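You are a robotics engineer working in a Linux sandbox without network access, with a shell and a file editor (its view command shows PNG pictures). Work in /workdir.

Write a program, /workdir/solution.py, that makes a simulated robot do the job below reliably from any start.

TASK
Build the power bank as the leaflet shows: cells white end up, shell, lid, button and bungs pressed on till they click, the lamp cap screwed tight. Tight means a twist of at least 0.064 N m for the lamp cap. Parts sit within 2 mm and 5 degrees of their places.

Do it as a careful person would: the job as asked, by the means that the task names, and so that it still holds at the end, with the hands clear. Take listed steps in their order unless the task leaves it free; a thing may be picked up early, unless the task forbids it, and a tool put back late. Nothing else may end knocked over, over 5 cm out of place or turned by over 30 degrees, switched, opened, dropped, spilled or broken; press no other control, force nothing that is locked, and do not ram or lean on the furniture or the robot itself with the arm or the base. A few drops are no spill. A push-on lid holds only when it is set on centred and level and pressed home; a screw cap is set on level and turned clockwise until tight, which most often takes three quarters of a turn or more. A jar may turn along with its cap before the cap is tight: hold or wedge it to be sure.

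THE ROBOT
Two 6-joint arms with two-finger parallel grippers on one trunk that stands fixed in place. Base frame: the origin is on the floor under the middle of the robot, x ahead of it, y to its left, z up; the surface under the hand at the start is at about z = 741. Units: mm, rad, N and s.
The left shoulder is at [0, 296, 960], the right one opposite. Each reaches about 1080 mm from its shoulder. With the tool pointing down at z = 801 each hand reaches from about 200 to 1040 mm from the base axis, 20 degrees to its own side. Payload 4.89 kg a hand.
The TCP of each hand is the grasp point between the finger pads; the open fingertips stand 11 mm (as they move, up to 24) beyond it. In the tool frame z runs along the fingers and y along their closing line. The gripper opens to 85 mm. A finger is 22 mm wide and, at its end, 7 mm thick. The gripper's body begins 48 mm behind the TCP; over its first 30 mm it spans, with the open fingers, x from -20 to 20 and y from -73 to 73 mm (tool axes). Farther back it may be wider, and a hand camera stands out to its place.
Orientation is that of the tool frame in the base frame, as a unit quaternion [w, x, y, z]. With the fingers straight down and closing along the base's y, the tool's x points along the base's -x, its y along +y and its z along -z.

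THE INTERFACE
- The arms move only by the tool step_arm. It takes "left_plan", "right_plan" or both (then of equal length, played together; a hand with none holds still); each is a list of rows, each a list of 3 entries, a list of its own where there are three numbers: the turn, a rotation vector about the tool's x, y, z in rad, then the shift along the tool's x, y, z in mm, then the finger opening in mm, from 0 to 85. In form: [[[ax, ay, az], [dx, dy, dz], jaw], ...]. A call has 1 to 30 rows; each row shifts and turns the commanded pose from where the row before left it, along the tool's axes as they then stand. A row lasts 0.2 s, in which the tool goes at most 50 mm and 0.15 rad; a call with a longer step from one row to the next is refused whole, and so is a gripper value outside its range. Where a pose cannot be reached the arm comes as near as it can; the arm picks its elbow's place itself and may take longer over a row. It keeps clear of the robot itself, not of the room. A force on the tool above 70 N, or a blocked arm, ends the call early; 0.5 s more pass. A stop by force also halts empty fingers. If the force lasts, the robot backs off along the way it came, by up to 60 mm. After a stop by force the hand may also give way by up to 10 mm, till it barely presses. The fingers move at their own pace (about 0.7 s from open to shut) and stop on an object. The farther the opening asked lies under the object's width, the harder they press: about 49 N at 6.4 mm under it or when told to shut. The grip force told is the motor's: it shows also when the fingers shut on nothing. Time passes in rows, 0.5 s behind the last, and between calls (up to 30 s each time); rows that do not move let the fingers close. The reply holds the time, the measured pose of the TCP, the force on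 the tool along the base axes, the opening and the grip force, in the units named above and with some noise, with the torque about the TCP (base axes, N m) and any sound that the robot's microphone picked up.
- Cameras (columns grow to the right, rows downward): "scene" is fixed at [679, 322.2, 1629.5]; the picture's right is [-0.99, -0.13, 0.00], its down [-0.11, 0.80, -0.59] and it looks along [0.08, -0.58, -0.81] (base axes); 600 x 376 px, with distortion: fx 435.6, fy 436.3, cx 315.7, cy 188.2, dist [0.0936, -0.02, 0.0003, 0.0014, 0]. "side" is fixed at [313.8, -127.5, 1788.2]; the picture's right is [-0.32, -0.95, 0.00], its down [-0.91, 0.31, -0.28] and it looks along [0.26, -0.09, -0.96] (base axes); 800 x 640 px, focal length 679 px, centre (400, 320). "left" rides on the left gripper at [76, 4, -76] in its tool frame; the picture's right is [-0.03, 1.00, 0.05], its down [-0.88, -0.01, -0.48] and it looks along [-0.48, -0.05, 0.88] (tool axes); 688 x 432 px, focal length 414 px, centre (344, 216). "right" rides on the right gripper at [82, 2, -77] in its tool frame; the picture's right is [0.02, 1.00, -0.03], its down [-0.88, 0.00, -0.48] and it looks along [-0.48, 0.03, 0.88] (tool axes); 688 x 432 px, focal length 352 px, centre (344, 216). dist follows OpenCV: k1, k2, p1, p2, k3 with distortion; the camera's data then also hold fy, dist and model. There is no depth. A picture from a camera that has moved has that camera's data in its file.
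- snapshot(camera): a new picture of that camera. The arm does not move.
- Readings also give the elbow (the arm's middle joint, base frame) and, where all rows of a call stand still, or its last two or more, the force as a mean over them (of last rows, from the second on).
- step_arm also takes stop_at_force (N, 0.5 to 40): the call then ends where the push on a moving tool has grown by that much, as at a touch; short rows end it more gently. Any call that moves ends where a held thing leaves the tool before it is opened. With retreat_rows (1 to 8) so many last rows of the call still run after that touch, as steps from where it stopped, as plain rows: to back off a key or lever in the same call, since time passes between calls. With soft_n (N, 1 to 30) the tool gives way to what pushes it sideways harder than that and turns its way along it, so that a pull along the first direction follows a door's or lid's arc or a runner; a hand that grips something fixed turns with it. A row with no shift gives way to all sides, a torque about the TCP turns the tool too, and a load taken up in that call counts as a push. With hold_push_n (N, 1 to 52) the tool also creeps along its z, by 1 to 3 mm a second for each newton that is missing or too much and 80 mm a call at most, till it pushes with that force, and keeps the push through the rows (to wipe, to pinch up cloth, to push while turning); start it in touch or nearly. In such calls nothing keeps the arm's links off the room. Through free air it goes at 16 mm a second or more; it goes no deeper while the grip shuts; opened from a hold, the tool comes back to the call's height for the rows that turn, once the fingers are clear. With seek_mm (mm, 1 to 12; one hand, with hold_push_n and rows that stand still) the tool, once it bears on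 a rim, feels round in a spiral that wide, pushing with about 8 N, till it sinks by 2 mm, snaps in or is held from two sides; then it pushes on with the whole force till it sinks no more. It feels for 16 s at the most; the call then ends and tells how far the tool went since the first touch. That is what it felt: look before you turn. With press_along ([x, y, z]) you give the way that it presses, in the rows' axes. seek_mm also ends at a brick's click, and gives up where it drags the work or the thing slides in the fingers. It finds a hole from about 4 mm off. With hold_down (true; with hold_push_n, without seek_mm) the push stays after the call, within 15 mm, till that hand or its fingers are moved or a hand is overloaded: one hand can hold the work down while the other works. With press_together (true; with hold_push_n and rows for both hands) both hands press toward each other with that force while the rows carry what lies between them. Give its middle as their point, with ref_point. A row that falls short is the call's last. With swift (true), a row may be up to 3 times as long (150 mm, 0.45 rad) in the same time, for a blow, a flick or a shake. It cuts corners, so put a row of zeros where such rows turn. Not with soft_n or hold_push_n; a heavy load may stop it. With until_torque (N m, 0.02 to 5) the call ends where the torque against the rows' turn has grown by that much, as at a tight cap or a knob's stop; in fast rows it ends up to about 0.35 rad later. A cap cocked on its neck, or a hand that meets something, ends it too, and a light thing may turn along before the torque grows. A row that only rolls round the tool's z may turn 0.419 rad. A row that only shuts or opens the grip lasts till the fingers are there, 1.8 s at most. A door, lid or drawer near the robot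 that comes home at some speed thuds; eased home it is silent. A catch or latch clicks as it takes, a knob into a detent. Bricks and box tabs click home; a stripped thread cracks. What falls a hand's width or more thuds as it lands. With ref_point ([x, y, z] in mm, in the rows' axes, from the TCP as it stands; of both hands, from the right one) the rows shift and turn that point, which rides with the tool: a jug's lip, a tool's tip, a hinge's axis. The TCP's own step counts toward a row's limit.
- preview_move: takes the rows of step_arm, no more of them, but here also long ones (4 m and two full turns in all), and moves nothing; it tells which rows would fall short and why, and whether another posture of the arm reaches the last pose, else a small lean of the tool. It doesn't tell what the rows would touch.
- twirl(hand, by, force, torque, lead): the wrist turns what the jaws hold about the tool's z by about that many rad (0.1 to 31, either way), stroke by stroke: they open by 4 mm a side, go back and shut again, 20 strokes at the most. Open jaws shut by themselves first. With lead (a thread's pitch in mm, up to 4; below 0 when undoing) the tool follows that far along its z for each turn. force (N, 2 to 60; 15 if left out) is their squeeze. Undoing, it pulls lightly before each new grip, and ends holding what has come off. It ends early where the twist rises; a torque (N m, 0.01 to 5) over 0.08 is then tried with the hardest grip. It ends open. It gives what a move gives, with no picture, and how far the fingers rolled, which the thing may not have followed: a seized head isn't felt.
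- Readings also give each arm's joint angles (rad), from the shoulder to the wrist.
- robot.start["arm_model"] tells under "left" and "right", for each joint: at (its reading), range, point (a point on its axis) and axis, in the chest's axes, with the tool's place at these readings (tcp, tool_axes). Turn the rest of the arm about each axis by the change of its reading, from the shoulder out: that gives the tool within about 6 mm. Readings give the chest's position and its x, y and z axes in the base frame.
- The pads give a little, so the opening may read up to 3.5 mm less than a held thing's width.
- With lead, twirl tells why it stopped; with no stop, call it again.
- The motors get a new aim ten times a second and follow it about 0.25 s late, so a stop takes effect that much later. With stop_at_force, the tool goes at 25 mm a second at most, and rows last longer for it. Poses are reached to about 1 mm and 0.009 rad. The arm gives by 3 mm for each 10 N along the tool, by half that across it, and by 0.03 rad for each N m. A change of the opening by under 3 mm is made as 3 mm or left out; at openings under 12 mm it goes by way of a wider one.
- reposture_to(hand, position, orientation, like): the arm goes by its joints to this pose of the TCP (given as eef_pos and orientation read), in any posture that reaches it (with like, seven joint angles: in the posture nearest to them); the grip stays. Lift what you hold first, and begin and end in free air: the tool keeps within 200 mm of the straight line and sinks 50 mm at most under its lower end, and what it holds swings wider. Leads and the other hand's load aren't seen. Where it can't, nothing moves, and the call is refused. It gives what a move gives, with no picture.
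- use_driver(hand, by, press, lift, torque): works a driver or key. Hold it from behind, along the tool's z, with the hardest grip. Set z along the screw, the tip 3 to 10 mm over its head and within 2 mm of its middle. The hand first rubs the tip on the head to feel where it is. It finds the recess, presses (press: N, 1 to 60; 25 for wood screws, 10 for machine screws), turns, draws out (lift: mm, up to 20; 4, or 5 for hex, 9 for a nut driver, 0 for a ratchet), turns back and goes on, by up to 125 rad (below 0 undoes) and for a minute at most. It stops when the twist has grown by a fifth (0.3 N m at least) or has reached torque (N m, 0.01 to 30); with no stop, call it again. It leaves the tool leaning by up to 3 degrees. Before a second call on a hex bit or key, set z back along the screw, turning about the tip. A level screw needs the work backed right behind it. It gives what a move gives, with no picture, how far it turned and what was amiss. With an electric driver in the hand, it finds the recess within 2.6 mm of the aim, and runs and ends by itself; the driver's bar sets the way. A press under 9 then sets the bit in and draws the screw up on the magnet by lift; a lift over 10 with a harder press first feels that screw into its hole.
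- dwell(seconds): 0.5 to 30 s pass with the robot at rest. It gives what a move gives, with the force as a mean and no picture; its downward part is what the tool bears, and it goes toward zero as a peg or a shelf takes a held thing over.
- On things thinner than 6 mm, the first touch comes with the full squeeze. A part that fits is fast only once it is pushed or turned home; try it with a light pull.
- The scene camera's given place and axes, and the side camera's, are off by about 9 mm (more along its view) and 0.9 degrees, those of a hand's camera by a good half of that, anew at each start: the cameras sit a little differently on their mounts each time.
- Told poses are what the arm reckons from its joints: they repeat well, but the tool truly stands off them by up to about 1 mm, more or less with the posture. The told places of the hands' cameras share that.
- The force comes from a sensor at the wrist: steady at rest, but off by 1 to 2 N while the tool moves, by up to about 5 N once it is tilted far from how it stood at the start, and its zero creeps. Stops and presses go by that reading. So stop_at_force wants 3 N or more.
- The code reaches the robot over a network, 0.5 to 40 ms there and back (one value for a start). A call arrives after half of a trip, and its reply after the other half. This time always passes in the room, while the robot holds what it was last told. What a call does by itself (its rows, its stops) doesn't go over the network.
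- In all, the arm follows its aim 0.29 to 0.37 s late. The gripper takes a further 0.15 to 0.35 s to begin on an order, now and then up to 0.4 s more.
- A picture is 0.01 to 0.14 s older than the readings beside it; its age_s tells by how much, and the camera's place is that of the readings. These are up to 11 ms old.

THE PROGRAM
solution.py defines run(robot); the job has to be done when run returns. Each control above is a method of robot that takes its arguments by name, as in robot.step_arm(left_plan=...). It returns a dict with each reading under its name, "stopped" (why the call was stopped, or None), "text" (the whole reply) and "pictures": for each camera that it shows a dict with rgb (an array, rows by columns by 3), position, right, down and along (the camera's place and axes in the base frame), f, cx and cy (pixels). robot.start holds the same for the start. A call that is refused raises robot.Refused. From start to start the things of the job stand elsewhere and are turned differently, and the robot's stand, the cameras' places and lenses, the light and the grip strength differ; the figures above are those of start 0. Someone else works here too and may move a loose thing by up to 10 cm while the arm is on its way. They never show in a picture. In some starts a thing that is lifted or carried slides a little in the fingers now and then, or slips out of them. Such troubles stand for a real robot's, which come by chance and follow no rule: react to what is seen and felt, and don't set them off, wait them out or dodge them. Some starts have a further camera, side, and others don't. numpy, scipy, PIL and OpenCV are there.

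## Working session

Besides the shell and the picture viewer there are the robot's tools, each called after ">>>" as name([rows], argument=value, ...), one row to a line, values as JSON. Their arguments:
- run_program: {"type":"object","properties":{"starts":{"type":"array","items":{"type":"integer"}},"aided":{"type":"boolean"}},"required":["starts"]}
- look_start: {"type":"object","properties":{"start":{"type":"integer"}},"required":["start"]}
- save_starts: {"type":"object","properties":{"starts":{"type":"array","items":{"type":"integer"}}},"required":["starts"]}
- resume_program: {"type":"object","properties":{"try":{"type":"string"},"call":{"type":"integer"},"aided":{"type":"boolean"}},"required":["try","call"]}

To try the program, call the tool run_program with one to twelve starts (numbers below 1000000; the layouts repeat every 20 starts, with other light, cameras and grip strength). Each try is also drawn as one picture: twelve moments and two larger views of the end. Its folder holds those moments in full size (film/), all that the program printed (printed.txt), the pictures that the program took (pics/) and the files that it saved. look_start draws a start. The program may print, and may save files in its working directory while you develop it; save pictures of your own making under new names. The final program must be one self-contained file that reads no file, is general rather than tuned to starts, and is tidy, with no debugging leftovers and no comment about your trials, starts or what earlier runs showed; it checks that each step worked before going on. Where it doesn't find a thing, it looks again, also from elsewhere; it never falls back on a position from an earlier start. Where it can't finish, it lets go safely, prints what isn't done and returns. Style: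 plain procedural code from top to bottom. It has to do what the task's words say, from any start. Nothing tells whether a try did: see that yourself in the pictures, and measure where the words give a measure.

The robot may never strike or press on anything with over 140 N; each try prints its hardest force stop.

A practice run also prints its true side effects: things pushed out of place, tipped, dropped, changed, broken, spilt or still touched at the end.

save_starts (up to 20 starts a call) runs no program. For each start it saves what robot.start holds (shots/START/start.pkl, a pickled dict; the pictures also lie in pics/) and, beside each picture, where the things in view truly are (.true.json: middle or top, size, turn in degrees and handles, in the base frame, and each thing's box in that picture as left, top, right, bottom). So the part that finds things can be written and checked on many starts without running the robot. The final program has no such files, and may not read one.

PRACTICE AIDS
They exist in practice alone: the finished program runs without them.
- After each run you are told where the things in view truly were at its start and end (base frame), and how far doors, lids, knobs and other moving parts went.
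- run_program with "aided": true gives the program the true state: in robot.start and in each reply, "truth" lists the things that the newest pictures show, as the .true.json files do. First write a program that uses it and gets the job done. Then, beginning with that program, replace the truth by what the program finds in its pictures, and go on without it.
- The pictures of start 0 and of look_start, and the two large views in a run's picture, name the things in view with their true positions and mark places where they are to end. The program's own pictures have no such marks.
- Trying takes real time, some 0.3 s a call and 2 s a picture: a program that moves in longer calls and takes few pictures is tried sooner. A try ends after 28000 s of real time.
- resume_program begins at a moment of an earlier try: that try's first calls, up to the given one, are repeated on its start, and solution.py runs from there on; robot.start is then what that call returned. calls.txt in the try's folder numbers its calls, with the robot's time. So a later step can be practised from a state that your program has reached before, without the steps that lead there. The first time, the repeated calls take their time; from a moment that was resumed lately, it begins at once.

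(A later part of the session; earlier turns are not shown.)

```bash
cd /workdir/dev; cat src/j_build.py src/d_move.py
```

```text
# ---------------------------------------------------------------- building

def inspect(hand, kind, goal, least=0.3):
    """Looks at the part that the hand has just left."""
    return seen_at(kind, close_looks(hand, backed(STATE[hand]["aim"], 25)), goal, least)


def clicks():
    """How many more parts were heard to snap home than to pop off."""
    return len(STATE["sounds"]) - 2 * STATE["sounds"].count("pop")


def push_on(hand, kind, pose):
    """Pushes on a part's top with the fingertips."""
    hold = holds_of(kind, pose)[0]
    jaw = hold["width"] * STATE["scale"] - 8
    _, tool = access(hand, kind, pose, hold, STATE["things"])
    if tool is not None:
        tool[2, 3] = pose[2, 3] + hold["high"] * STATE["scale"] + tip_depth(jaw)
        travel(hand, backed(tool, 40), jaw)
        settle(hand, backed(tool, 12))
        glide(hand, backed(tool, -5), 1.2, stop_at_force=5)
        press(hand, PUSHES)
        glide(hand, backed(tool, 40), 9)


def reseat_case(hand, wanted):
    """Presses the lid down again if something popped, and fewer clicks than wanted have made up for it."""
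    for lid in fitted("lid"):
        if "pop" in STATE["sounds"] and clicks() < wanted:
            push_on(hand, "lid", lid["pose"])


def click_home(hand, kind, goal):
    """Presses the load on and lets go. If it has not clicked by then, the fingertips push on its top."""
    if clicks() < 1 and kind != "shell":        # held fast as it clicks, the shell would jerk the holder up
        press(hand, PUSHES[:-2])
    note("in", height_over(hand, goal))
    let_go(hand)
    for _ in range(2):
        reseat_case(hand, 1)
        if clicks() < 1:
            push_on(hand, kind, goal)
    reseat_case(hand, 1)
    if clicks() < 1:
        pose = inspect(hand, kind, goal)
        if pose is None or (pose - goal)[2, 3] > 1:
            lose(kind, goal, "did not click")
        print(f"the {kind} is seen to be down in its place, though no click was heard")


def twirl(hand, angle):
    """Turns the cap. Tells whether the wrist felt it go tight."""
    command(hand, "twirl", hand=hand, by=angle, force=25, torque=TWIST, lead=float(PITCH * np.sign(angle)))
    resync(hand)
    note("twirl", STATE["reply"]["fingers rolled"], STATE["reply"]["stopped"], STATE["sounds"])
    return "torque asked" in str(STATE["reply"]["stopped"])


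def screw_home(hand, goal):
    """Turns the cap from its place on the neck till it is tight and is seen to be down on the lid."""
    load, STATE[hand]["load"] = STATE[hand]["load"], None
    pose, home = goal, goal @ shift(0, 0, -THREAD * STATE["scale"])
    tight = False
    for _ in range(4):
        tool = shift(0, 0, (pose - goal)[2, 3]) @ goal @ load["hold"]["grip"]
        if length((told(hand) - tool)[:3, 3]) > 3:
            set_jaw(hand, jaw_for(load["hold"]))
            settle(hand, backed(tool, 20))
            glide(hand, tool, 4, stop_at_force=6)
        if tight:
            twirl(hand, -5.0)       # it went tight too soon, so it is turned back to find the thread
        tight = twirl(hand, 30.0)
        glide(hand, backed(STATE[hand]["aim"], 45), 9, jaw_for(load["hold"]))
        reseat_case(hand, 0)
        pose = inspect(hand, "cap", shift(0, 0, 1) @ home)
        if pose is None:
            lose("cap", goal, "does not sit on its neck")
        if tight and (pose - home)[2, 3] < 1.4:
            return
    raise Stuck("the cap does not get tight")


def choose(kind, goal):
    """The loose part that is best to take, and the way to take it straight to the goal, if there is one."""
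    if not loose(kind):
        search(kind)
    if not loose(kind):
        raise Stuck(f"no loose {kind} is to be seen")
    likely = sorted(loose(kind), key=lambda thing: -thing["share"])[:PARTS[kind]["count"] - len(fitted(kind))]
    options = [(plan(thing, [(goal, 0)]), thing) for thing in likely]
    way, thing = min(options, key=lambda option: (not sits_at(kind, option[1]["pose"], goal), option[1]["askew"],
                                                  option[0]["cost"] if option[0] else np.inf))
    return thing, way


def make_way(thing):
    """Moves a loose part that keeps the hands from this one. Tells whether there was such a part."""
    middle = np.array([[*middle_of(thing["kind"], thing["pose"]), 70]])
    near = [other for kind in PARTS if kind not in CARDS for other in loose(kind)
            if other is not thing and things_gap(middle, [other]) < 0]
    return any(fetch(other) for other in sorted(near, key=lambda other: things_gap(middle, [other])))


def steps_left():
    done = [thing.get("step") for thing in STATE["things"]]
    return [step for step in STEPS if step not in done]


def check_plate(hand):
    """The shell's click can toss the plate off its pins, and then it has to be fitted again."""
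    for plate in fitted("plate"):
        if inspect(hand, "plate", plate["pose"], 0.6) is None:
            forget(plate)
            lose("plate", plate["pose"], "seems to have left its pins")


def fit_next():
    """One go at the next step. Tells whether the part is now in place, not just brought nearer."""
    step = steps_left()[0]
    kind, goal = step["kind"], goal_of(step)
    thing, way = choose(kind, goal)
    if sits_at(kind, thing["pose"], goal) and not step["finish"]:
        thing.update(fitted=True, step=step)
        return True
    awkward = way is None or kind not in CARDS and (thing["askew"] or way["cost"] > 7 and not thing["fetched"])
    if awkward and fetch(thing):
        return False
    if way is None and make_way(thing):
        return False
    if way is None:
        forget(thing)
        lose(kind, thing["pose"], "lies where no hand gets at it")
    hand, goal = way["hand"], STATE[way["hand"]]["reckoning"] @ way["goal"]
    pick_up(thing, way)
    if not lower(hand, goal, step):
        raise Trouble(f"the {kind} does not go in")
    if step["finish"] == "screw":
        screw_home(hand, goal)
    elif step["finish"] == "click":
        click_home(hand, kind, goal)
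        inspect(hand, kind, goal)  #DEV
    else:
        let_go(hand)
        if inspect(hand, kind, goal) is None:
            lose(kind, goal, "is not seen in its place")
    STATE["things"].append({"kind": kind, "pose": way["goal"], "fitted": True, "step": step})
    if kind == "shell":
        check_plate(hand)
    return True


def make_room():
    """Moves a part that the growing power bank would hem in. Tells whether there is none left."""
    case = [{"kind": step["kind"], "pose": goal_of(step)} for step in STEPS if step["finish"]]
    for thing in [thing for kind in SMALL + ("spacer", "plate", "lid") for thing in loose(kind)]:
        if things_gap(np.array([[*thing["pose"][:3, 3], 70]]), case) < 0:
            way = plan(thing, [(thing["pose"], 0)], True, among=STATE["things"] + case)
            if (way is None or way["cost"] > 12) and not thing["fetched"] and fetch(thing):
                return False
    return True


def clear_hand(hand):
    """Puts back what the hand still holds, and draws it up."""
    arm = STATE[hand]
    if arm["load"]:
        glide(hand, raised(arm["aim"], arm["jaw"], load_balls(hand)), 5)
        set_down(hand, arm["load"]["origin"])
    if raised(arm["aim"], arm["jaw"])[2, 3] > arm["aim"][2, 3] + 1:
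        glide(hand, raised(arm["aim"], arm["jaw"]), 15)


def persist(action):
    """Has go after go at something, tidying up in between. Tells whether it got done."""
    for hand in OTHER:
        STATE[hand]["shy"] = 0
    for attempt in range(GOES):
        try:
            for hand in OTHER if attempt else []:
                clear_hand(hand)
            mark()
            for kind in list(STATE["astray"]):
                search(kind)
            if action():
                return True
        except SETBACKS as trouble:
            print(trouble)
            note("TROUBLE", repr(trouble), STATE["reply"]["stopped"], STATE["reply"].get("heard"))
    return False


def retire(hand):
    """Leaves the hand empty and out of the way. A load that cannot be put back is set down where it is."""
    for attempt in range(2):
        try:
            if attempt and STATE[hand]["load"]:
                glide(hand, shift(0, 0, STATE["table"] - told(hand)[2, 3]) @ STATE[hand]["aim"], 3, stop_at_force=4)
                let_go(hand)
            clear_hand(hand)
            return park(hand)
        except (*SETBACKS, Stuck) as trouble:
            print(trouble)


def run(robot):
    STATE.clear()
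    STATE.update(robot=robot, reply=robot.start, table=741.0, scale=1.0, things=[], astray={}, stands=[], snags=[],
                 sounds=[], knocks=0, surveys=0)
    for hand in OTHER:
        STATE[hand] = read_arm(robot.start, hand)
        note_parked(hand)
    try:
        for hand in OTHER:
            park(hand)
        find_holder()
        find_parts()
        enlist_left()
        persist(make_room)
        while steps_left():
            if not persist(fit_next):
                raise Stuck(f"the {steps_left()[0]['kind']} could not be fitted")
    except (*SETBACKS, Stuck) as trouble:
        print(trouble)
    for hand in OTHER:
        retire(hand)
    undone = [step["kind"] for step in steps_left()]
    print("not fitted: " + ", ".join(undone) if undone else "the power bank is built")
# ---------------------------------------------------------------- moving

def told(hand):
    return told_pose(STATE["reply"], hand)


def told_load(hand):
    return told(hand) @ STATE[hand]["load"]["grip"]


def opening(hand):
    return STATE["reply"][hand + "_opening"]


def grips(hand, hold):
    """Whether the fingers press on something of about this hold's width."""
    width = hold["width"] * STATE["scale"]
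    return opening(hand) > max(width - 10, width / 2) and STATE["reply"][hand + "_grasp_force"] > 3.5


def listen(reply):
    STATE["sounds"] += re.findall("snap|click|pop", str(reply.get("heard")))
    return reply


def resync(hand):
    """Takes the pose that the arm was stopped at as the one it is told to keep."""
    arm, pose = STATE[hand], told(hand)
    if length(rotation_vector(invert(pose) @ arm["aim"])) < 0.012:
        pose[:3, :3] = arm["aim"][:3, :3]
    arm.update(aim=pose, sent=pose, trim=np.eye(4))


def command(side, control, **arguments):
    try:
        STATE["reply"] = listen(getattr(STATE["robot"], control)(**arguments))
    except STATE["robot"].Refused as refusal:
        resync(side)
        raise Trouble(f"the {side} arm refused a move: {refusal}") from None


def lose(kind, pose, why):
    """Gives up this go, and notes that the part has to be looked for, starting from this pose."""
    STATE["astray"][kind] = pose
    raise Trouble(f"the {kind} {why}")


def follow(hand, poses, jaw=None, **options):
    """Plays the poses as rows. Tells whether a stop ended them."""
    arm = STATE[hand]
    if jaw is not None:
        arm["jaw"] = float(np.clip(jaw, 0, 85))
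    for first in range(0, len(poses), 30):
        rows = []
        for pose in poses[first:first + 30]:
            move = invert(arm["sent"]) @ pose @ arm["trim"]
            rows.append([rotation_vector(move).tolist(), move[:3, 3].tolist(), arm["jaw"]])
            arm.update(aim=pose, sent=pose @ arm["trim"])
        command(hand, "step_arm", **{hand + "_plan": rows}, **options)
        stopped = bool(STATE["reply"]["stopped"])
        if stopped or "hold_push_n" in options:
            resync(hand)
        if arm["load"] and not grips(hand, arm["load"]["hold"]):
            load, arm["load"] = arm["load"], None
            lose(load["kind"], told(hand) @ load["grip"], "slipped out of the fingers")
        if stopped:
            return True
    return False


def line(hand, start, end, stride=45.0):
    """Poses on the straight way between two, turning so that the wrist stays within its range."""
    rolls = roll_of(hand, start), roll_of(hand, end)
    count = max(1, int(np.ceil(length(end[:3, 3] - start[:3, 3]) / stride)))
    for _ in range(8):
        poses = []
        for t in np.arange(1, count) / count:
            between = (1 - t) * start + t * end
            poses.append(rolled_pose(hand, between[:3, 3], unit(between[:3, 2]), (1 - t) * rolls[0] + t * rolls[1]))
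        poses.append(end)
        steepest = max(length(rotation_vector(invert(a) @ b)) for a, b in zip([start] + poses, poses))
        if steepest < 0.14:
            break
        count = min(200, int(count * steepest / 0.135) + 1)
    return poses


def glide(hand, goal, stride=45.0, jaw=None, **options):
    return follow(hand, line(hand, STATE[hand]["aim"], goal, stride), jaw, **options)


def settle(hand, goal):
    """Goes gently to a pose and makes up for what the arm misses it by, also in the moves that follow.
    Tells whether it touched something."""
    arm = STATE[hand]
    point = arm["load"]["grip"][:3, 3] if arm["load"] else np.zeros(3)
    stopped = glide(hand, goal, 5, stop_at_force=8)
    for _ in range(7):
        miss = apply(goal, point) - apply(told(hand), point)
        if stopped or length(miss[:2]) < 0.33 and abs(miss[2]) < 0.8:
            break
        arm["trim"] = invert(goal) @ shift(*0.7 * miss) @ goal @ arm["trim"]
        stopped = follow(hand, [goal])
    return stopped


def set_jaw(hand, jaw):
    follow(hand, [STATE[hand]["aim"]], jaw)


def load_balls(hand):
    load = STATE[hand]["load"]
    return None if load is None else moved_balls(load["grip"], load["balls"])


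def raised(pose, jaw, load=None):
    """The pose lifted till the empty hand passes over everything, or a load over what stands near."""
    balls = moved_balls(pose, hand_balls(jaw) if load is None else np.vstack([hand_balls(jaw), load]))
    floor = np.full(len(balls), STATE["table"] + (TRANSIT if load is None else CARRY))
    for thing in [] if load is None else STATE["things"]:
        hull, middle = hull_of(thing["kind"], thing["pose"]), middle_of(thing["kind"], thing["pose"])
        apart = length(balls[:, :2] - middle[:2]) - balls[:, 3] - length((hull - middle)[:, :2]).max()
        floor = np.maximum(floor, hull[:, 2].max() + 30 - 1.5 * np.maximum(apart - 25, 0))
    return shift(0, 0, max(0, (floor + balls[:, 3] - balls[:, 2]).max())) @ pose


def route(hand, goal, jaw):
    """A way up, across and down that keeps clear of the room: straight, by a detour or back the way the hand came."""
    start, trail, load = STATE[hand]["aim"], STATE[hand]["trail"], load_balls(hand)
    first, last = raised(start, jaw, load), raised(goal, jaw, load)
    stride, sag = (45, 0) if load is None else (25, 200)
    ends = [(pose[:3, 2], roll_of(hand, pose)) for pose in (first, last)]
    level = np.array([0, 0, -1.0]), (ends[0][1] + ends[1][1]) / 2
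    hubs = [[]]
    if "bench" in STATE:
        for way in (90, 180):
            forward = shift(*-way * STATE["bench"][:3, 1])
            hubs += [[forward @ first], [forward @ last], [forward @ first, forward @ last]]
        for point in apply(STATE["bench"], DETOURS):
            for turns in ([level], [ends[0], level, ends[1]]):
                hubs.append([rolled_pose(hand, point, *turn) for turn in turns])
    least = min(2.0, room_gap(hand, first, jaw, load), room_gap(hand, last, jaw, load)) - 2
    for hub in hubs + [trail[:count] for count in range(1, len(trail) + 1)]:
        stops = [first] + hub + [last]
        across = [pose for a, b in zip(stops, stops[1:]) for pose in line(hand, a, b, stride)]
        across = [raised(shift(0, 0, -sag) @ pose, jaw, load) for pose in across]
        if all(room_gap(hand, pose, jaw, load) >= least for pose in across):
            STATE[hand]["trail"] = (stops[-2::-1] + trail)[:20]
            stops = [start, first, first] + across + [last, goal, goal]
            return [pose for a, b in zip(stops, stops[1:]) for pose in line(hand, a, b, stride + 1)]
    STATE[hand]["shy"] += 12
    raise Trouble(f"no free way for the {hand} hand")


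def travel(hand, goal, jaw=None):
    """Takes the hand over the things to a pose in free air."""
    STATE[hand]["trim"] = np.eye(4)
    for _ in range(2):
        if follow(hand, route(hand, goal, STATE[hand]["jaw"] if jaw is None else jaw), jaw):
            STATE["knocks"] += 1
            raise (Trouble if STATE["knocks"] < 2 else Stuck)(f"the {hand} arm met something on its way")
        miss = invert(goal) @ told(hand)
        if length(miss[:3, 3]) < 3 and length(rotation_vector(miss)) < 0.025:
            return
        resync(hand)
    STATE[hand]["shy"] += 6
    raise Trouble(f"the {hand} hand did not get to its place")


def park(hand):
    side = 1 if hand == "left" else -1
    point = np.array([370, 450 if hand == "left" else -170, 1230.0])
    if length(STATE[hand]["aim"][:3, 3] - point) > 20:
        travel(hand, rolled_pose(hand, point, np.array([0, 0, -1.0]), side * -0.2), 85)
    note_parked(hand)


def take_turn(hand):
    """Gets the other arm out of this one's way."""
    park(OTHER[hand])
```

```bash
cd /workdir/dev; sed -n 1,330p src/g_find.py
```

```text
# ---------------------------------------------------------------- finding the parts

def hull_of(kind, pose=STANDING):
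    return apply(pose, PARTS[kind]["hull"] * STATE["scale"])


def middle_of(kind, pose):
    corners = hull_of(kind)
    return apply(pose, (corners.min(0) + corners.max(0)) / 2)


def resting(kind, rest, point, yaw, lift=0.0):
    """The pose of a part that lies in this way with its middle over a point of the table."""
    solids = np.array(PARTS[kind]["solids"]) * STATE["scale"]
    foot = (solids[:, :3] @ rest[2, :3] - solids[:, 3:6] @ np.abs(rest[2, :3])).min()
    x, y, _ = middle_of(kind, rest)
    return upright([*point[:2], STATE["table"] + lift - foot], yaw) @ shift(-x, -y, 0) @ rest


def coat_of(kind):
    return [body * STATE["scale"] for body in PARTS[kind].get("coat", [PARTS[kind]["hull"]])]


def held_loops(kind):
    return PARTS[kind].get("held", PARTS[kind]["loops"])


def loops_for(kind, pose):
    return held_loops(kind) if abs(pose[2, 2]) < 0.7 else PARTS[kind]["loops"]


def end_for_end(kind, pose):
    return pose @ shift(*2 * coat_of(kind)[0].mean(0)) @ DOWN


def padded(thing, margin):
    corners = hull_of(thing["kind"])
    return apply(thing["pose"], corners + margin * np.sign(np.round(corners - corners.mean(0), 3)))


def loose(kind):
    return [thing for thing in STATE["things"] if thing["kind"] == kind and not thing["fitted"]]


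def fitted(kind):
    return [thing for thing in STATE["things"] if thing["kind"] == kind and thing["fitted"]]


def missing():
    return [kind for kind, part in PARTS.items() if len(loose(kind) + fitted(kind)) < part["count"]]


def forget(thing):
    STATE["things"] = [other for other in STATE["things"] if other is not thing]


def things_gap(balls, things):
    """The least distance from the balls to these things."""
    least = 99.0
    for thing in things:
        local = apply(invert(thing["pose"]), balls[:, :3])
        if (length(local) - balls[:, 3]).min() < 125 + least:
            solids = np.array(PARTS[thing["kind"]]["solids"])[:, None] * STATE["scale"]
            outside = np.abs(local - solids[..., :3]) - solids[..., 3:6]
            beside = outside[..., :2] + solids[..., 6:]
            beside = length(np.maximum(beside, 0)) + np.minimum(beside.max(-1), 0) - solids[..., 6]
            both = np.stack([beside, outside[..., 2]], -1)
            least = min(least, (length(np.maximum(both, 0)) + np.minimum(both.max(-1), 0) - balls[:, 3]).min())
    return least


def blob_guesses(kind, view):
    """Poses whose silhouettes cover a patch of the part's colour."""
    part = PARTS[kind]
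    mask = cv2.morphologyEx(painted(view, part["colour"]).astype(np.uint8), cv2.MORPH_OPEN, np.ones((2, 2)))
    for contour in cv2.findContours(mask, cv2.RETR_EXTERNAL, cv2.CHAIN_APPROX_SIMPLE)[0]:
        blob = cv2.convexHull(contour).astype(np.float32) - 0.5
        area, (centre, _, _) = cv2.contourArea(blob), cv2.minAreaRect(blob)
        for rest in part["sought"] if area > 25 else []:
            start = on_level(view, centre, middle_of(kind, resting(kind, rest, (0, 0), 0))[2])

            def misfit(x):
                outline = silhouette(view, hull_of(kind, resting(kind, rest, start[:2] + x[:2], x[2] / 30)))
                common = cv2.intersectConvexConvex(blob, outline)[0]
                return 1 - common / (area + cv2.contourArea(outline) - common)

            first = min((np.array([0, 0, 30 * yaw]) for yaw in np.arange(0, np.pi, 0.2)), key=misfit)
            if misfit(first) < 0.62:
                best = minimize(misfit, first, method="Nelder-Mead",
                                options={"initial_simplex": first + 3 * np.eye(4, 3), "xatol": .3, "fatol": .01})
                if best.fun < 0.45:
                    yield resting(kind, rest, start[:2] + best.x[:2], best.x[2] / 30)


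def shade(view, pose, marks):
    """How bright these points of a part show against the table; hidden ones count as in between."""
    points, grey = apply(pose, marks * STATE["scale"]), channel(view, "grey")
    return np.where(shows(view, points), sample(grey, project(view, points)) / np.median(grey[::8, ::8]), 0.7).mean()


def guesses(kind, view):
    """The poses at which a picture seems to show such a part."""
    table, scale = STATE["table"], STATE["scale"]
    if "sought" in PARTS[kind]:
        yield from blob_guesses(kind, view)
    if kind == "cell":
        for point in spots(view, table + 2 + 64 * scale, 7 * scale, 1):
            pose = resting(kind, STANDING, point, 0, 2)
            if painted(view, "purple")[paint(view, hull_of(kind, pose)) > 0].mean() > 0.1:
                yield pose
    if kind == "board":
        for stand in STATE["stands"][-3:]:
            for middle in (-42, 0, 42):
                yield best_of([view], PORTS, [
                    resting(kind, STANDING, apply(stand, [(middle + x) * scale, y, 0]), yaw_of(stand) + yaw, 4)
                    for x in range(-10, 11) for y in range(-6, 7) for yaw in (-0.1, 0, 0.1)])
    if kind == "lid":
        for point in spots(view, table + 17 * scale, 8.4 * scale, 1)[:30]:
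            poses = [upright([*point[:2], table], yaw) @ shift(-NECK_X * scale, 0, 0)
                     for yaw in np.arange(0, 2 * np.pi, 0.03)]
            if shade(view, poses[0], circle(19, 11.5, NECK_X)) < 0.6:
                yield min(poses, key=lambda pose: shade(view, pose, box(80, 48, 11.5, 11.5, 24)))
    if kind == "cap":
        for point in spots(view, table + 11 * scale, 13.5 * scale, 1)[:40]:
            yield resting(kind, STANDING, point, 0)
    if kind == "spacer":
        holes = spots(view, table + 5 + 10 * scale, 5.4 * scale, -1)
        for pose, _, _ in grids(holes, (0.93 * scale, 1.07 * scale))[:12:4]:
            yield resting(kind, STANDING, pose[:3, 3], yaw_of(pose), 5)


def overturned(kind, view):
    """The poses at which a picture seems to show the hollow of the cap or the pockets of the spacer."""
    scale = STATE["scale"]
    points = spots(view, STATE["table"] + 15.5 * scale, 10 * scale, -1)
    if kind == "cap":
        return [resting(kind, DOWN, point, 0) for point in points[:30]]
    return [resting(kind, DOWN, pose[:3, 3], yaw_of(pose))
            for pose, _, _ in grids(points, (0.9 * scale, 1.1 * scale))[:12:4]]


def slanted_spacers(view):
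    """The poses at which a picture seems to show the spacer's two rows of holes or of pockets, at any slant."""
    scale = STATE["scale"]
    model = np.array([[x, y, 0] for y in (-13, 13) for x in (-37.5, 37.5)]) * scale
    for radius, z, facing in ((5, 10, 1), (9, 0, -1)):
        points = spots(view, STATE["table"] + 20 * scale, radius * scale, -1)[:60]
        rows = [points[[i, j]] for i, j in zip(*np.nonzero(np.abs(length(points[:, None] - points) / scale - 73) < 22))
                if length(np.linspace(points[i], points[j], 4)[:, None] - points).min(1).max() < 3.5]
        for near, far in [(near, far) for near in rows if near[0, 0] < near[1, 0] for far in rows]:
            steps = (far - near) / scale
            apart = facing * np.cross(unit(near[1] - near[0]), steps[0])[2]
            if apart > 11 and length(steps[0]) < 36 and length(steps[1] - steps[0]) < 7:
                flat = (project(view, np.r_[near, far]) - view["centre"]) / view["f"]
                _, turns, places, _ = cv2.solvePnPGeneric(model, flat, np.eye(3), None, flags=cv2.SOLVEPNP_IPPE)
                for turn, place in zip(turns, places):
                    yield eye(view) @ shift(*place.ravel()) @ spin(*turn.ravel()) @ shift(0, 0, -z * scale)


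def port_pairs(kind, view):
    """The poses at which a picture seems to show the two ports of the standing board."""
    points = spots(view, STATE["table"] + 4 + 73 * STATE["scale"], 3.5 * STATE["scale"], -1)
    for i, j in zip(*np.nonzero(np.triu(np.abs(length(points[:, None] - points) - 24 * STATE["scale"]) < 7))):
        x, y, _ = points[j] - points[i]
        yield resting(kind, STANDING, (points[i] + points[j]) / 2, np.arctan2(x, -y), 4)


def upside_down(views, shell):
    """Whether the shell's large letters, which belong above the small ones, show below them."""
    rows = np.array([[[x, 27.5, side * z] for x in range(-44, 45)] for side in (1, -1) for z in (6, 8, 10, 12, 19)])
    middle, evidence = shell @ shift(*middle_of("shell", STANDING)), 0.0
    for view in views:
        source = apply(invert(middle), eye(view)[:3, 3])
        points = apply(middle, rows * [1, np.sign(source[1]), 1] * STATE["scale"])
        seen = shows(view, points).all(0)
        if abs(source[1]) > 30 + 0.35 * length(source) and seen.mean() > 0.5:
            shades = sample(view["rgb"], project(view, points))[:, seen, 0].mean(1).reshape(2, 5)
            above, below = shades[:, :4].mean(1) - shades[:, 4]
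            evidence += below - above
    return evidence > 5


def refined(kind, views, pose, reaches=(6, 3, 2), askew=False):
    """A part's pose fitted to the pictures, and the share of its outline that they bear out."""
    axes = upright(middle_of(kind, pose), yaw_of(pose))
    if askew:
        return fit(views, held_loops(kind), pose, axes, [4, 4, 1.5, 0.04, 0.04, 0.1], reaches)[:2]
    standing = tilt_of(pose) < 0.5
    lean = 0.04 if standing and kind in CARDS else 0
    lift = 4.0 if kind in ("spacer", "plate") else 2.0 if standing and kind == "cell" else 0.3
    turn = 0 if standing and PARTS[kind]["turns"] is ALL_ROUND else 0.15
    pose, share, _, _ = fit(views, PARTS[kind]["loops"], pose, axes, [6, 6, lift, 0, lean, turn], reaches)
    if lean:
        top = shift(*2 * middle_of(kind, STANDING))
        pose = upright((pose @ top)[:3, 3], yaw_of(pose)) @ invert(top)
    if kind == "shell" and upside_down(views, pose):
        pose = end_for_end(kind, pose)
    return pose, share


def detect(kind, views, finder=guesses):
    """All that looks like this part, as (pose, share), the likeliest first."""
    found = []
    for view in views:
        for pose in finder(kind, view):
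            middle = middle_of(kind, pose)
            if on_bench(view, middle) and not any(length(middle - middle_of(kind, other)) < 9 and share > 0.75
                                                  for other, share in found):
                pose, share = refined(kind, [view], pose)
                if share > 0.5:
                    witnesses = [one for one in views if one is view or shows(one, hull_of(kind, pose)).mean() > 0.6]
                    found.append(refined(kind, witnesses, pose, (5, 3, 2)))
    return [(pose, share) for pose, share in best_apart(kind, found) if share > 0.4]


def best_apart(kind, found):
    """Of (pose, merit) pairs, the best at each place, best first."""
    best = []
    for pose, merit in sorted(found, key=lambda item: -item[1]):
        if all(length(middle_of(kind, pose) - middle_of(kind, other)) > 15 for other, _ in best):
            best.append((pose, merit))
    return best


def on_bench(view, point):
    """Whether a point lies over the free table and not on or behind a leaflet, whose drawings look like parts."""
    for leaflet, low, high in (STATE["leaflet"], STATE["next leaflet"]):
        source, end = apply(invert(leaflet), [eye(view)[:3, 3], point])
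        crossing = source + (end - source) * source[2] / (source[2] - end[2])
        if end[2] < (10 if end[1] > 25 else 0) < source[2] and ((low < crossing) & (crossing < high))[:2].all():
            return False
    x, y, _ = apply(invert(STATE["bench"]), point)
    return NEXT_X - 180 < x < WALL_X and FRONT_Y < y < WALL_Y


def foreign(pose):
    """Whether this place lies among the things of the next job."""
    return (invert(STATE["bench"]) @ pose)[0, 3] < NEXT_X


def find_leaflet(views):
    """Narrows the room kept for the leaflet to where its edges show. Tells whether they did."""
    def edges(size):
        return [trace(rectangle(420, 297, 0, 0, 148.5) * size / STATE["scale"], "grey")]

    pose = best_of(views, edges(1), [STATE["bench"] @ upright([0, y, 0], yaw) @ spin(1.08, 0, 0)
                                     for y in range(160, 240) for yaw in np.arange(-0.04, 0.041, 0.01)])
    grown = best_of(views, edges(1), [pose @ shift(x, 0, 0) @ np.diag([size, size, 1, 1]) for x in range(-150, 151, 3)
                                      for size in np.arange(0.88, 1.125, 0.01)])
    size, pose[:3, 3] = length(grown[:3, 0]), grown[:3, 3]
    pose, share, _, _ = fit(views, edges(size), pose, upright(pose[:3, 3], yaw_of(pose)), [5, 5, 0, 0.02, 0, 0.02])
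    if share > 0.5:
        STATE["leaflet"] = pose, (-212 * size, -3, -150), (212 * size, 300 * size, 1)
    return share > 0.5


def add_loose(kind, pose, share=1.0, **more):
    STATE["things"].append({"kind": kind, "pose": pose, "share": share,
                            "fitted": False, "askew": False, "fetched": False, **more})


def unclaimed(kind, pose):
    """Whether no known thing stands where this part seems to be."""
    middle = np.array([[*middle_of(kind, pose)[:2], STATE["table"] + z, 0] for z in (3, 8, 12, 30)])
    return things_gap(middle, STATE["things"]) > 1.5


def take_stock(views):
    """Lists the missing parts that the pictures show, but for those that may have fallen."""
    for kind in missing():
        for pose, share in [] if kind in STATE["astray"] else detect(kind, views):
            wanted = PARTS[kind]["count"] - len(fitted(kind)) - len(loose(kind))
            if unclaimed(kind, pose) and not foreign(pose) and (wanted > 0 or wanted > -2 and share > 0.7):
                add_loose(kind, pose, share)
                if kind in CARDS:
                    STATE["stands"].append(pose)


def survey():
    """Looks the whole table over, from other places each time. Returns the pictures."""
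    take_turn("right")
    bench, (turn, nudge) = STATE["bench"], ((0, 0), (0.5, 40), (-0.5, -40), (1.2, 0))[STATE["surveys"] % 4]
    STATE["surveys"] += 1
    views = [look_at("right", apply(bench, [x + nudge, y + nudge / 2, 0]), yaw_of(bench) + np.pi / 2 + turn, 0.25, 440)
             for x, y in ((-310, -170), (-310, 150), (-30, 150), (250, 150), (250, -170), (-30, -170))]
    return [view for view in views if view]


def find_parts():
    """Finds the leaflet and lists the loose parts."""
    found = False
    for _ in range(2):
        if missing() or not found:
            views = survey()
            found = found or find_leaflet(views)
            take_stock(views)
            note("missing", missing(), found, STATE["scale"], STATE["table"])


# ---------------------------------------------------------------- finding a part that has fallen or been moved

def stray_paint(kind, view):
    """The picture as 1 where the part's colour shows on no known thing like it, 0 where it may be hidden, else -1."""
    evidence = -np.float32(view["free"])
    for thing in STATE["things"]:
        paint(view, padded(thing, 0), evidence, -0.2)
    mask = cv2.morphologyEx(np.uint8(painted(view, PARTS[kind]["colour"])), cv2.MORPH_CLOSE, np.ones((3, 3)))
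    cv2.drawContours(evidence, cv2.findContours(mask, cv2.RETR_EXTERNAL, cv2.CHAIN_APPROX_SIMPLE)[0], -1, 1, -1)
    for other in WARM if kind in WARM else (kind,):
        for thing in loose(other) + (fitted(other) if other in SMALL or kind not in SMALL else []):
            paint(view, padded(thing, 2), evidence, 0)
    return {**view, "rgb": evidence}


def stray_points(marked):
    """For each patch of colour, the point on its line of sight that the other pictures bear out best."""
    heights, points = np.arange(2, 125, 2), []
    blurred = [cv2.blur(view["rgb"], (7, 7)) for view in marked]
    for view in marked:
        _, _, stats, centres = cv2.connectedComponentsWithStats(np.uint8(view["rgb"] > 0))
        for centre in centres[1:][stats[1:, cv2.CC_STAT_AREA] > 25]:
            ray = np.array([on_level(view, centre, STATE["table"] + z) for z in heights])
            votes = sum(sample(image, project(other, ray)) for other, image in zip(marked, blurred)) - heights / 120
            point = ray[votes > votes.max() - 0.15].mean(0)
            if votes.max() > 0.3 and on_bench(view, point):
                points.append((votes.max(), point))
    return distinct(points)


def distinct(voted):
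```

```bash
cd /workdir/dev; sed -n 331,600p src/g_find.py; cat w.py; cat g15.py; cat hook.py t11.py
```

```text
    """Of (votes, point) pairs, the points that lie apart, best first."""
    points = [point for _, point in sorted(voted, key=lambda item: -item[0])]
    return [point for i, point in enumerate(points) if all(length(point - other) > 9 for other in points[:i])]


def lone_spots(views):
    """The points, at any height, where the pictures show a bright spot of the cap's size with darker ground round it."""
    def contrast(view, points):
        inner, ring = (sample(channel(view, "grey"), project(view, points[:, None] + circle(radius * STATE["scale"], 0)))
                       for radius in (3, 19))
        return np.clip(inner.mean(1) / (np.sort(ring)[:, -3] + 1) - 1, -0.3, 0.3) * shows(view, points)

    heights, voted = np.arange(8, 125, 2), []
    for view in views:
        for point in np.vstack([spots(view, STATE["table"] + z, 10 * STATE["scale"], 1) for z in (20, 95)]):
            if contrast(view, point[None])[0] > 0.05:
                ray = np.array([on_level(view, project(view, point), STATE["table"] + z) for z in heights])
                votes = sum(contrast(other, ray) for other in views)
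                point = ray[votes > votes.max() - 0.1].mean(0)
                voted += [(votes.max(), point)] if on_bench(view, point) else []
    return distinct(voted)


def tumbled_caps(views):
    """The poses at which the pictures seem to show the cap, at any height and any slant."""
    nudges = np.array([shift(x, y, z) for x in range(-6, 7, 2) for y in range(-6, 7, 2) for z in range(-15, 7, 3)])
    turns = [STANDING, DOWN] + [spin(0, 0, yaw) @ spin(0, slant, 0)
                                for slant, step in ((0.7, 3), (np.pi / 2, 1), (2.4, 3)) for yaw in ALL_ROUND[::step]]
    for point in lone_spots(views)[:6]:
        groups = [nudges @ shift(*point) @ turn @ shift(*-middle_of("cap", STANDING)) for turn in turns]
        scores = np.array([edge_scores(views, held_loops("cap"), group) for group in groups])
        for best in np.argsort(-scores.max(1))[:2]:
            yield groups[best][scores[best].argmax()]


def off_table(kind, pose):
    """How far the part would sink into the table or, up to 3 mm, float over it."""
    return abs(min(apply(pose, np.vstack(coat_of(kind)))[:, 2].min() - STATE["table"], 3))


def silhouette_fits(kind, marked, point, rounds):
    """Poses near a point in which the part covers its colour in the pictures, as (pose, merit), best first."""
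    coat = coat_of(kind)
    centre = coat[0].mean(0)
    radius, patches = length(np.vstack(coat) - centre).max(), []
    for view in marked:
        zoom = 28 / radius * length(eye(view)[:3, 3] - point) / view["f"]
        offset = 40 - zoom * project(view, point)
        patches.append({**view, "f": zoom * view["f"], "centre": zoom * view["centre"] + offset,
                        "rgb": cv2.warpAffine(view["rgb"], np.column_stack([zoom * np.eye(2), offset]), (80, 80))})
    evidence = np.array([patch["rgb"] for patch in patches])
    coloured, bare = np.maximum(evidence, 0).ravel(), np.maximum(-evidence, 0).ravel()

    def placed(turn, x):
        return shift(*point + radius * x[:3]) @ spin(*x[3:]) @ turn @ shift(*-centre)

    def overlap(pose):
        cover = np.zeros_like(evidence)
        for patch, mask in zip(patches, cover):
            for body in coat:
                paint(patch, apply(pose, body), mask)
        return cover.ravel() @ coloured / (1 + coloured.sum() + cover.ravel() @ bare) - 0.01 * off_table(kind, pose)

    groups = [[spin(0, 0, yaw) @ rest @ flip for yaw in ALL_ROUND]
              for rest in (STANDING, ON_END, ON_SIDE)
              for flip in (STANDING, DOWN if rest is ON_END else spin(np.pi, 0, 0))]
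    groups += [[spin(*turn) for turn in Rotation.random(100, random_state=seed).as_rotvec()] for seed in range(3)]
    poses = []
    for group in groups:
        x = np.zeros(6)
        turn = max(group, key=lambda turn: overlap(placed(turn, x)))
        for stride in (0.2, -0.08)[:rounds]:
            x = minimize(lambda x: -overlap(placed(turn, x)), x, method="Nelder-Mead",
                         options={"initial_simplex": x + stride * np.eye(7, 6), "maxfev": 160}).x
        poses.append(placed(turn, x))
    return sorted([(pose, overlap(pose)) for pose in poses], key=lambda item: -item[1])


def end_contrast(kind, views, pose):
    """How clearly the marks of the part's end show where this pose has them; below 0 if they should and do not."""
    name, high, low, facing = PARTS[kind]["ends"]
    points, contrasts = apply(pose, np.array([high, low]) * STATE["scale"]), []
    for view in views:
        slant = facing * unit(eye(view)[:3, 3] - points[1].mean(0)) @ pose[:3, 2] if facing else 1
        if slant > 0.3 and shows(view, points).all():
            (high, low), grey = (sample(channel(view, one), project(view, points)).mean(1) for one in (name, "grey"))
            contrasts.append((high - low) / grey.sum() - 0.13)
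    return max(contrasts, default=0.0)


def right_way_round(kind, views, pose):
    """Of the poses with this silhouette, the one that the marks show, or else the handiest, fitted to the edges."""
    ways = np.linspace(-0.2, 0.2, 27) * max(20, np.ptp(hull_of(kind)[:, 2]))
    poses = [best_of(views, held_loops(kind), [end @ upright([0, 0, way], yaw) for way in ways])
             for yaw in (BOTH_WAYS if kind == "lid" else (0,)) for end in (pose, end_for_end(kind, pose))]
    poses, shares = zip(*[refined(kind, views, pose, (5, 3, 2), askew=True) for pose in poses])
    pose = poses[kind == "shell" and bool(upside_down(views, poses[0]))]
    if "ends" in PARTS[kind]:
        note("ends", *[end_contrast(kind, views, pose) for pose in poses], "shares", *shares)
        pose = poses[np.argmax([end_contrast(kind, views, pose) + share / 2 + 0.03 * pose[2, 2]
                                for pose, share in zip(poses, shares)])]
    if kind == "divider":
        pose = max(poses, key=lambda pose: pose[:3, 2] @ (unit(STATE["right"]["base"] - pose[:3, 3]) + [0, 0, 3]))
    if PARTS[kind]["turns"] is ALL_ROUND:
        pose = pose @ spin(0, 0, np.arctan2(pose[2, 1], pose[2, 0]))
    return pose


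def ranged(views, loops, view, pose):
    """The pose moved along one picture's line of sight to where all of them bear it out best."""
    return best_of(views, loops, [shift(*way * unit((eye(view) - pose)[:3, 3])) @ pose for way in range(-12, 40)])


def sightings(kind, views, near=None):
    """Where the pictures show such a part that is not on the list, however it lies, as (pose, merit), best first.

    Near a given point, each is worked out with care.
    """
    found = []
    if "colour" in PARTS[kind]:
        marked = [stray_paint(kind, view) for view in views]
        points = [point for point in stray_points(marked) if near is None or length((point - near)[:2]) < 50]
        found = [silhouette_fits(kind, marked, point, 0)[0] for point in points[:25]]
        if found and near is not None:
            found = silhouette_fits(kind, marked, points[np.argmax([merit for _, merit in found])], 2)
    else:
        loops = PARTS[kind]["loops"]
        starts = [ranged(views, loops, view, pose)
                  for view in views for finder in (guesses, overturned) for pose, _ in detect(kind, [view], finder)[:3]]
        starts = [pose for pose in starts if unclaimed(kind, pose)]
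        if kind == "cap":
            starts += tumbled_caps(views)
        else:
            starts += [ranged(views, loops, view, pose) for view in views for pose in slanted_spacers(view)
                       if on_bench(view, pose[:3, 3])]
        if kind in STATE["astray"]:
            falls = [shift(0, 0, -fall) @ STATE["astray"][kind] for fall in range(-15, 130)]
            starts.append(best_of(views, loops_for(kind, falls[0]), falls))
        for pose in starts:
            if near is None or length((pose[:3, 3] - near)[:2]) < 50:
                witnesses = [view for view in views if shows(view, hull_of(kind, pose)).mean() > 0.5]
                found.append(fit(witnesses, loops_for(kind, pose), pose, pose, [4, 4, 4, 0.1, 0.1, 0.1])[:2])
    return sorted(found, key=lambda item: -item[1])


def goal_of(step):
    return fitted("holder")[0]["pose"] @ shift(*np.multiply(step["place"], STATE["scale"]))


def slots_of(kind):
    return [goal_of(step) for step in STEPS if step["kind"] == kind and kind in CARDS]


def sits_at(kind, pose, goal):
    misses = np.r_[(pose - goal)[:2, 3], (hull_of(kind, pose) - hull_of(kind, goal))[:, 2]]
    return np.abs(misses).max() < 4 and tilt_of(pose) < 0.12


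def seen_at(kind, views, goal, least):
    """The pose in which at least this share of the part's outline shows at its goal, or None."""
    if kind in CARDS:
        loops = PARTS[kind]["loops"]
        start = best_of(views, loops, [goal @ spin(0, lean, 0) for lean in np.arange(-0.07, 0.071, 0.005)])
        pose, share, _, _ = fit(views, loops, start, goal, [0.3, 1, 2, 0, 0.03, 0.02])
    else:
        pose, share, _, _ = fit(views, held_loops(kind)[kind == "cell":], goal, goal, [2, 2, 2, 0, 0, 0.03])
    note("SEEN", kind, share, six(invert(goal) @ pose))
    return pose if share > least and sits_at(kind, pose, goal) else None


def look_round(point, turns, tilt, distance, low=False):
    take_turn("right")
    views = [look_at("right", point, heading_to("right", point) + turn, tilt, distance, low=low) for turn in turns]
    return [view for view in views if view]


def examine(kind, pose, merit):
    """How well close pictures all round a sighted part bear it out, from 0 to 2, and its pose in them."""
    point, found = middle_of(kind, pose), []
    views = look_round(point, (2.3, 0.8, -0.8, -2.3), -0.3, 190 + length(np.ptp(hull_of(kind), axis=0)), low=True)
    if kind in CARDS and tilt_of(pose) < 0.01 and refined(kind, views, pose)[1] > 0.7:
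        return 2.0, refined(kind, views, pose)[0]       # it stands in a slot, which hides its foot
    for pose, merit in sightings(kind, views, point)[:9 if kind in SMALL else 1] + [(pose, merit / 2)]:
        pose = right_way_round(kind, views, pose)
        share = refined(kind, views, pose, (2,), askew=True)[1]
        note("examined", kind, merit, share, six(invert(STATE["bench"]) @ pose)[:3], np.degrees(tilt_of(pose)))
        found.append((merit + share - (0.6 if kind in SMALL else 0.3) * foreign(pose), pose))
    return max(found, key=lambda item: item[0] - 0.1 * off_table(kind, item[1]) * (kind in SMALL))


def search(kind):
    """Looks for a part round the place where it was last, then all over the table, and lists it if it is found."""
    last, seen, best, found = STATE["astray"].get(kind), [], 1.0, None
    sure = 1.5 if kind in SMALL else 1.3
    for attempt in range(3):
        if attempt or last is None:
            views = survey()
        else:
            views = look_round(np.r_[middle_of(kind, last)[:2], STATE["table"] + 20], (1.1, 0, -1.1), 0.2, 360)
        take_stock(views)
        if last is None and loose(kind):
            return
        for slot in slots_of(kind):
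            if seen_at(kind, views, slot, 0.45) is not None:
                best, found = 2.0, slot
        finder = port_pairs if kind == "board" else guesses
        standing = [(pose, share) for pose, share in detect(kind, views, finder) if unclaimed(kind, pose)]
        leads = best_apart(kind, sightings(kind, views))[:4] + standing[:3]
        for pose, merit in sorted(leads, key=lambda item: foreign(item[0]) - item[1]):
            middle = middle_of(kind, pose)
            note("sighting", kind, merit, apply(invert(STATE["bench"]), middle))
            if best < sure and merit > 0.3 and all(length(middle - other) > 20 for other in seen):
                seen.append(middle)
                best, found = max((best, found), examine(kind, pose, merit), key=lambda item: item[0])
        if best >= sure:
            break
    STATE["astray"].pop(kind, None)
    if found is None:
        take_stock(views)
    else:
        adopt(kind, found)


def squared(kind, pose):
    """The pose as lying square on a face, and on the table, if it nearly does."""
    middle, axis = shift(*middle_of(kind, pose)), pose[:3, np.abs(pose[2, :3]).argmax()]
    square = middle @ spin(*np.cross(axis, [0, 0, np.sign(axis[2])])) @ invert(middle) @ pose
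    if length(hull_of(kind, pose) - hull_of(kind, square)).max() > (4 if kind in CARDS else 2.5):
        return pose
    lift = (square - resting(kind, spin(*rotation_vector(square)), (0, 0), 0))[2, 3]
    return shift(0, 0, -lift if lift < 2 else 0) @ square


def adopt(kind, pose):
    """Lists a part as it was found."""
    pose = squared(kind, pose)
    askew = tilt_of(pose) > 0.02
    add_loose(kind, pose if askew else upright(pose[:3, 3], yaw_of(pose)), askew=askew)


exec(open('/workdir/dev/off.py').read())
def S(r,s,n=None):
    d=rundir(r,s); f=sorted(glob.glob(d+'/s????.pkl'))[-1] if n is None else f'{d}/s{n:04d}.pkl'
    use(pickle.load(open(f,'rb'))); STATE.setdefault('knocks',0); return int(f[-8:-4])
def B(p): return apply(invert(STATE['bench']),p).round()
def parked():
    for h in OTHER:
        STATE[h]['aim']=rolled_pose(h,np.array([370,450 if h=='left' else -170,1230.]),np.array([0,0,-1.]),0); note_parked(h)
def surveys(old=True):
    for s in range(20,40) if old else []:
        vs=views(s,'survey'); use(vs[-1][2]); STATE['scale']=vs[0][2]['scale']; yield s,[v[1] for v in vs]
    for d in sorted(glob.glob('/workdir/runs/02[68]_*')):
        vs=[]
        for n in nums(d):
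            v=V(d,n)
            if 'survey' in v['tag']: vs.append(v)
            if len(vs)==6: break
        yield int(d.split('start')[1]),vs
exec(open('/workdir/dev/w.py').read())
d=rundir(67,247); v=V(d,536); print('table',STATE['table'],STATE['scale'])
d=rundir(67,242)
v=V(d,408); parked(); print(STATE['scale'])
look_at=lambda *a,**k: v; take_turn=lambda h: None
t=loose('divider')[0]
places=free_places(t); goal=goal_of(STEPS[8])
others=[o for o in STATE['things'] if o is not t]
for hold in holds_of('divider',t['pose'],True):
    if hold['fetch'] or hold['aside']: continue
    for h in OTHER:
        b=access(h,'divider',goal,hold,others)[0]; tz=(goal@hold['grip'])[2,2]; az=(t['pose']@hold['grip'])[2,2]
        if tz<-.4 and az<-.4:
            a=min(access(h,'divider',p,hold,others)[0] for p,_ in places)
            print(h,hold['tilt'],round(hold['yaw'],1),round(a,1),round(b,1),[(round(room_gap(h,tool,jaw_for(hold))),round(room_gap(h,raised(backed(tool,60),jaw_for(hold)),jaw_for(hold))),round(hand_gap(tool,jaw_for(hold),others),1),round(hand_gap(backed(tool,60),85,others),1)) for tool in (goal@spin(0,0,u)@hold['grip'] for u in BOTH_WAYS)])


import pickle as _pickle, time as _time
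np.set_printoptions(precision=2, suppress=True, linewidth=160)
_C = {"call": 0, "truth": None}
class _Spy:
    def __init__(self, robot):
        self._robot, self.start, self.Refused = robot, robot.start, robot.Refused
    def __getattr__(self, name):
        def call(**k):
            r = getattr(self._robot, name)(**k)
            _C["call"] += 1
            _C["truth"] = r.get("truth")
            if name == "snapshot":
                _C["raw"] = r["pictures"][k["camera"]]["rgb"]
            else:
                with open("log.txt", "a") as f:
                    h = "left" if "left_plan" in k or k.get("hand") == "left" else "right"
                    extra = [l for l in r["text"].split("\n") if not l.startswith(("time_s", "left_", "right_", "chest")) and "joints allow" not in l]
                    print(_C["call"], name[:5], h[0], {a: b for a, b in k.items() if "plan" not in a} or "", r["time_s"], r[h + "_eef_pos"], "F", r[h + "_force"], "M", r[h + "_moment"], "o", r[h + "_opening"], r[h + "_grasp_force"], " | ".join(extra), file=f)
            return r
        return call
def _state():
    state = {k: v for k, v in STATE.items() if k not in ("robot", "reply")}
    state["reply"] = {k: v for k, v in STATE["reply"].items() if k not in ("pictures", "arm_model")}
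    for h in ("left", "right"):
        if state[h]["load"]:
            state[h] = {**state[h], "load": {k: v for k, v in state[h]["load"].items() if k != "view"}}
    return state
_snap = snap
def snap(hand):
    view = _snap(hand)
    raw = {k: view[k] for k in ("hand", "told", "f", "centre", "jaw")}
    raw["png"] = cv2.imencode(".png", _C["raw"])[1]
    import inspect as _i
    tag = "/".join(f.function for f in _i.stack(0)[1:4])
    _pickle.dump({"view": raw, "state": _state(), "truth": _C["truth"], "tag": tag}, open("v%04d.pkl" % _C["call"], "wb"))
    return view
def mark(name=""):
    _pickle.dump(_state(), open("s%04d.pkl" % _C["call"], "wb"))
def note(*a):
    with open("notes.txt", "a") as f:
        print(_C["call"], *[round(float(x), 2) if isinstance(x, (float, np.floating)) else x for x in a], file=f)
def noted(name, value):
    note(name, value); return value
def six(pose):
    return np.r_[pose[:3, 3], np.degrees(rotation_vector(pose))].round(1)
def patch_state():
    if "bench" in STATE: STATE.setdefault("next leaflet", (STATE["bench"] @ EASEL, (-1100, 0, -150), (-490, 330, 0)))
    for k, v in dict(knocks=0, snags=[], astray={}, surveys=1).items(): STATE.setdefault(k, v)
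    STATE["right"].setdefault("reckoning", np.eye(4))
    if STATE["left"].get("calibrated"): STATE["left"].setdefault("reckoning", np.eye(4))
    for h in OTHER: STATE[h].setdefault("shy", 0); STATE[h].setdefault("trail", [])
    for t in STATE["things"]: t.setdefault("askew", False); t.setdefault("fetched", False)
    for h in OTHER:
        if STATE[h].get("load"): STATE[h]["load"].setdefault("taken", STATE[h]["load"]["grip"])
    _f = [t for t in STATE.get("things", []) if t.get("fitted") and t["kind"] != "holder"]
    if not any("step" in t for t in _f):
        for t, st in zip(sorted(_f, key=lambda t: [s["kind"] for s in STEPS].index(t["kind"])), STEPS): t["step"] = st
def build():
    try:
        for _ in range(globals().get("_STEPS", 99)):
            if not steps_left() or not persist(fit_next): break
    except (Trouble, Stuck) as trouble:
        print(trouble)
    for hand in OTHER:
        retire(hand)
    print("left:", len(steps_left()))
_run = run
def run(robot):
    spy = _Spy(robot)
    if "_RESUME" in globals():
        _C["call"] = _RESUME[0]
        STATE.update(_pickle.loads(_RESUME[1]), robot=spy)
        if "right_eef_pos" in robot.start:
            STATE["reply"] = robot.start
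        patch_state()
        return globals().get("resumed", build)()
    return _run(spy)

# development only: opens the fingers in mid-carry, to practise the recovery (aided tries alone)
import random as _random
_follow, _command, _DROPPED = follow, command, {}
def command(side, control, **k):
    w = _C.pop("drop", None)
    if w:
        for row in k[side + "_plan"][-2:]: row[2] = w
        STATE[side]["jaw"] = w
    return _command(side, control, **k)
def follow(hand, poses, jaw=None, **options):
    load = STATE[hand]["load"]
    if load and not options and len(poses) > 6 and not load.get("rolled") and "truth" in STATE["robot"].start:
        r = _C.setdefault("random", _random.Random(str(STATE["robot"].start["right_eef_pos"]) + str(STATE["right"]["mount"])))
        load["rolled"], kind = True, load["kind"]
        if r.random() < {"cell": .07, "cap": .8}.get(kind, .5) and kind not in _DROPPED:
            _DROPPED[kind] = k = r.randint(4, min(len(poses), 26))
            note("DROP", kind, k, len(poses))
            poses = (poses + poses[-1:] * 2)[:k + 2]
            _C["drop"] = float(min(85, opening(hand) + 6))
    return _follow(hand, poses, jaw, **options)
```

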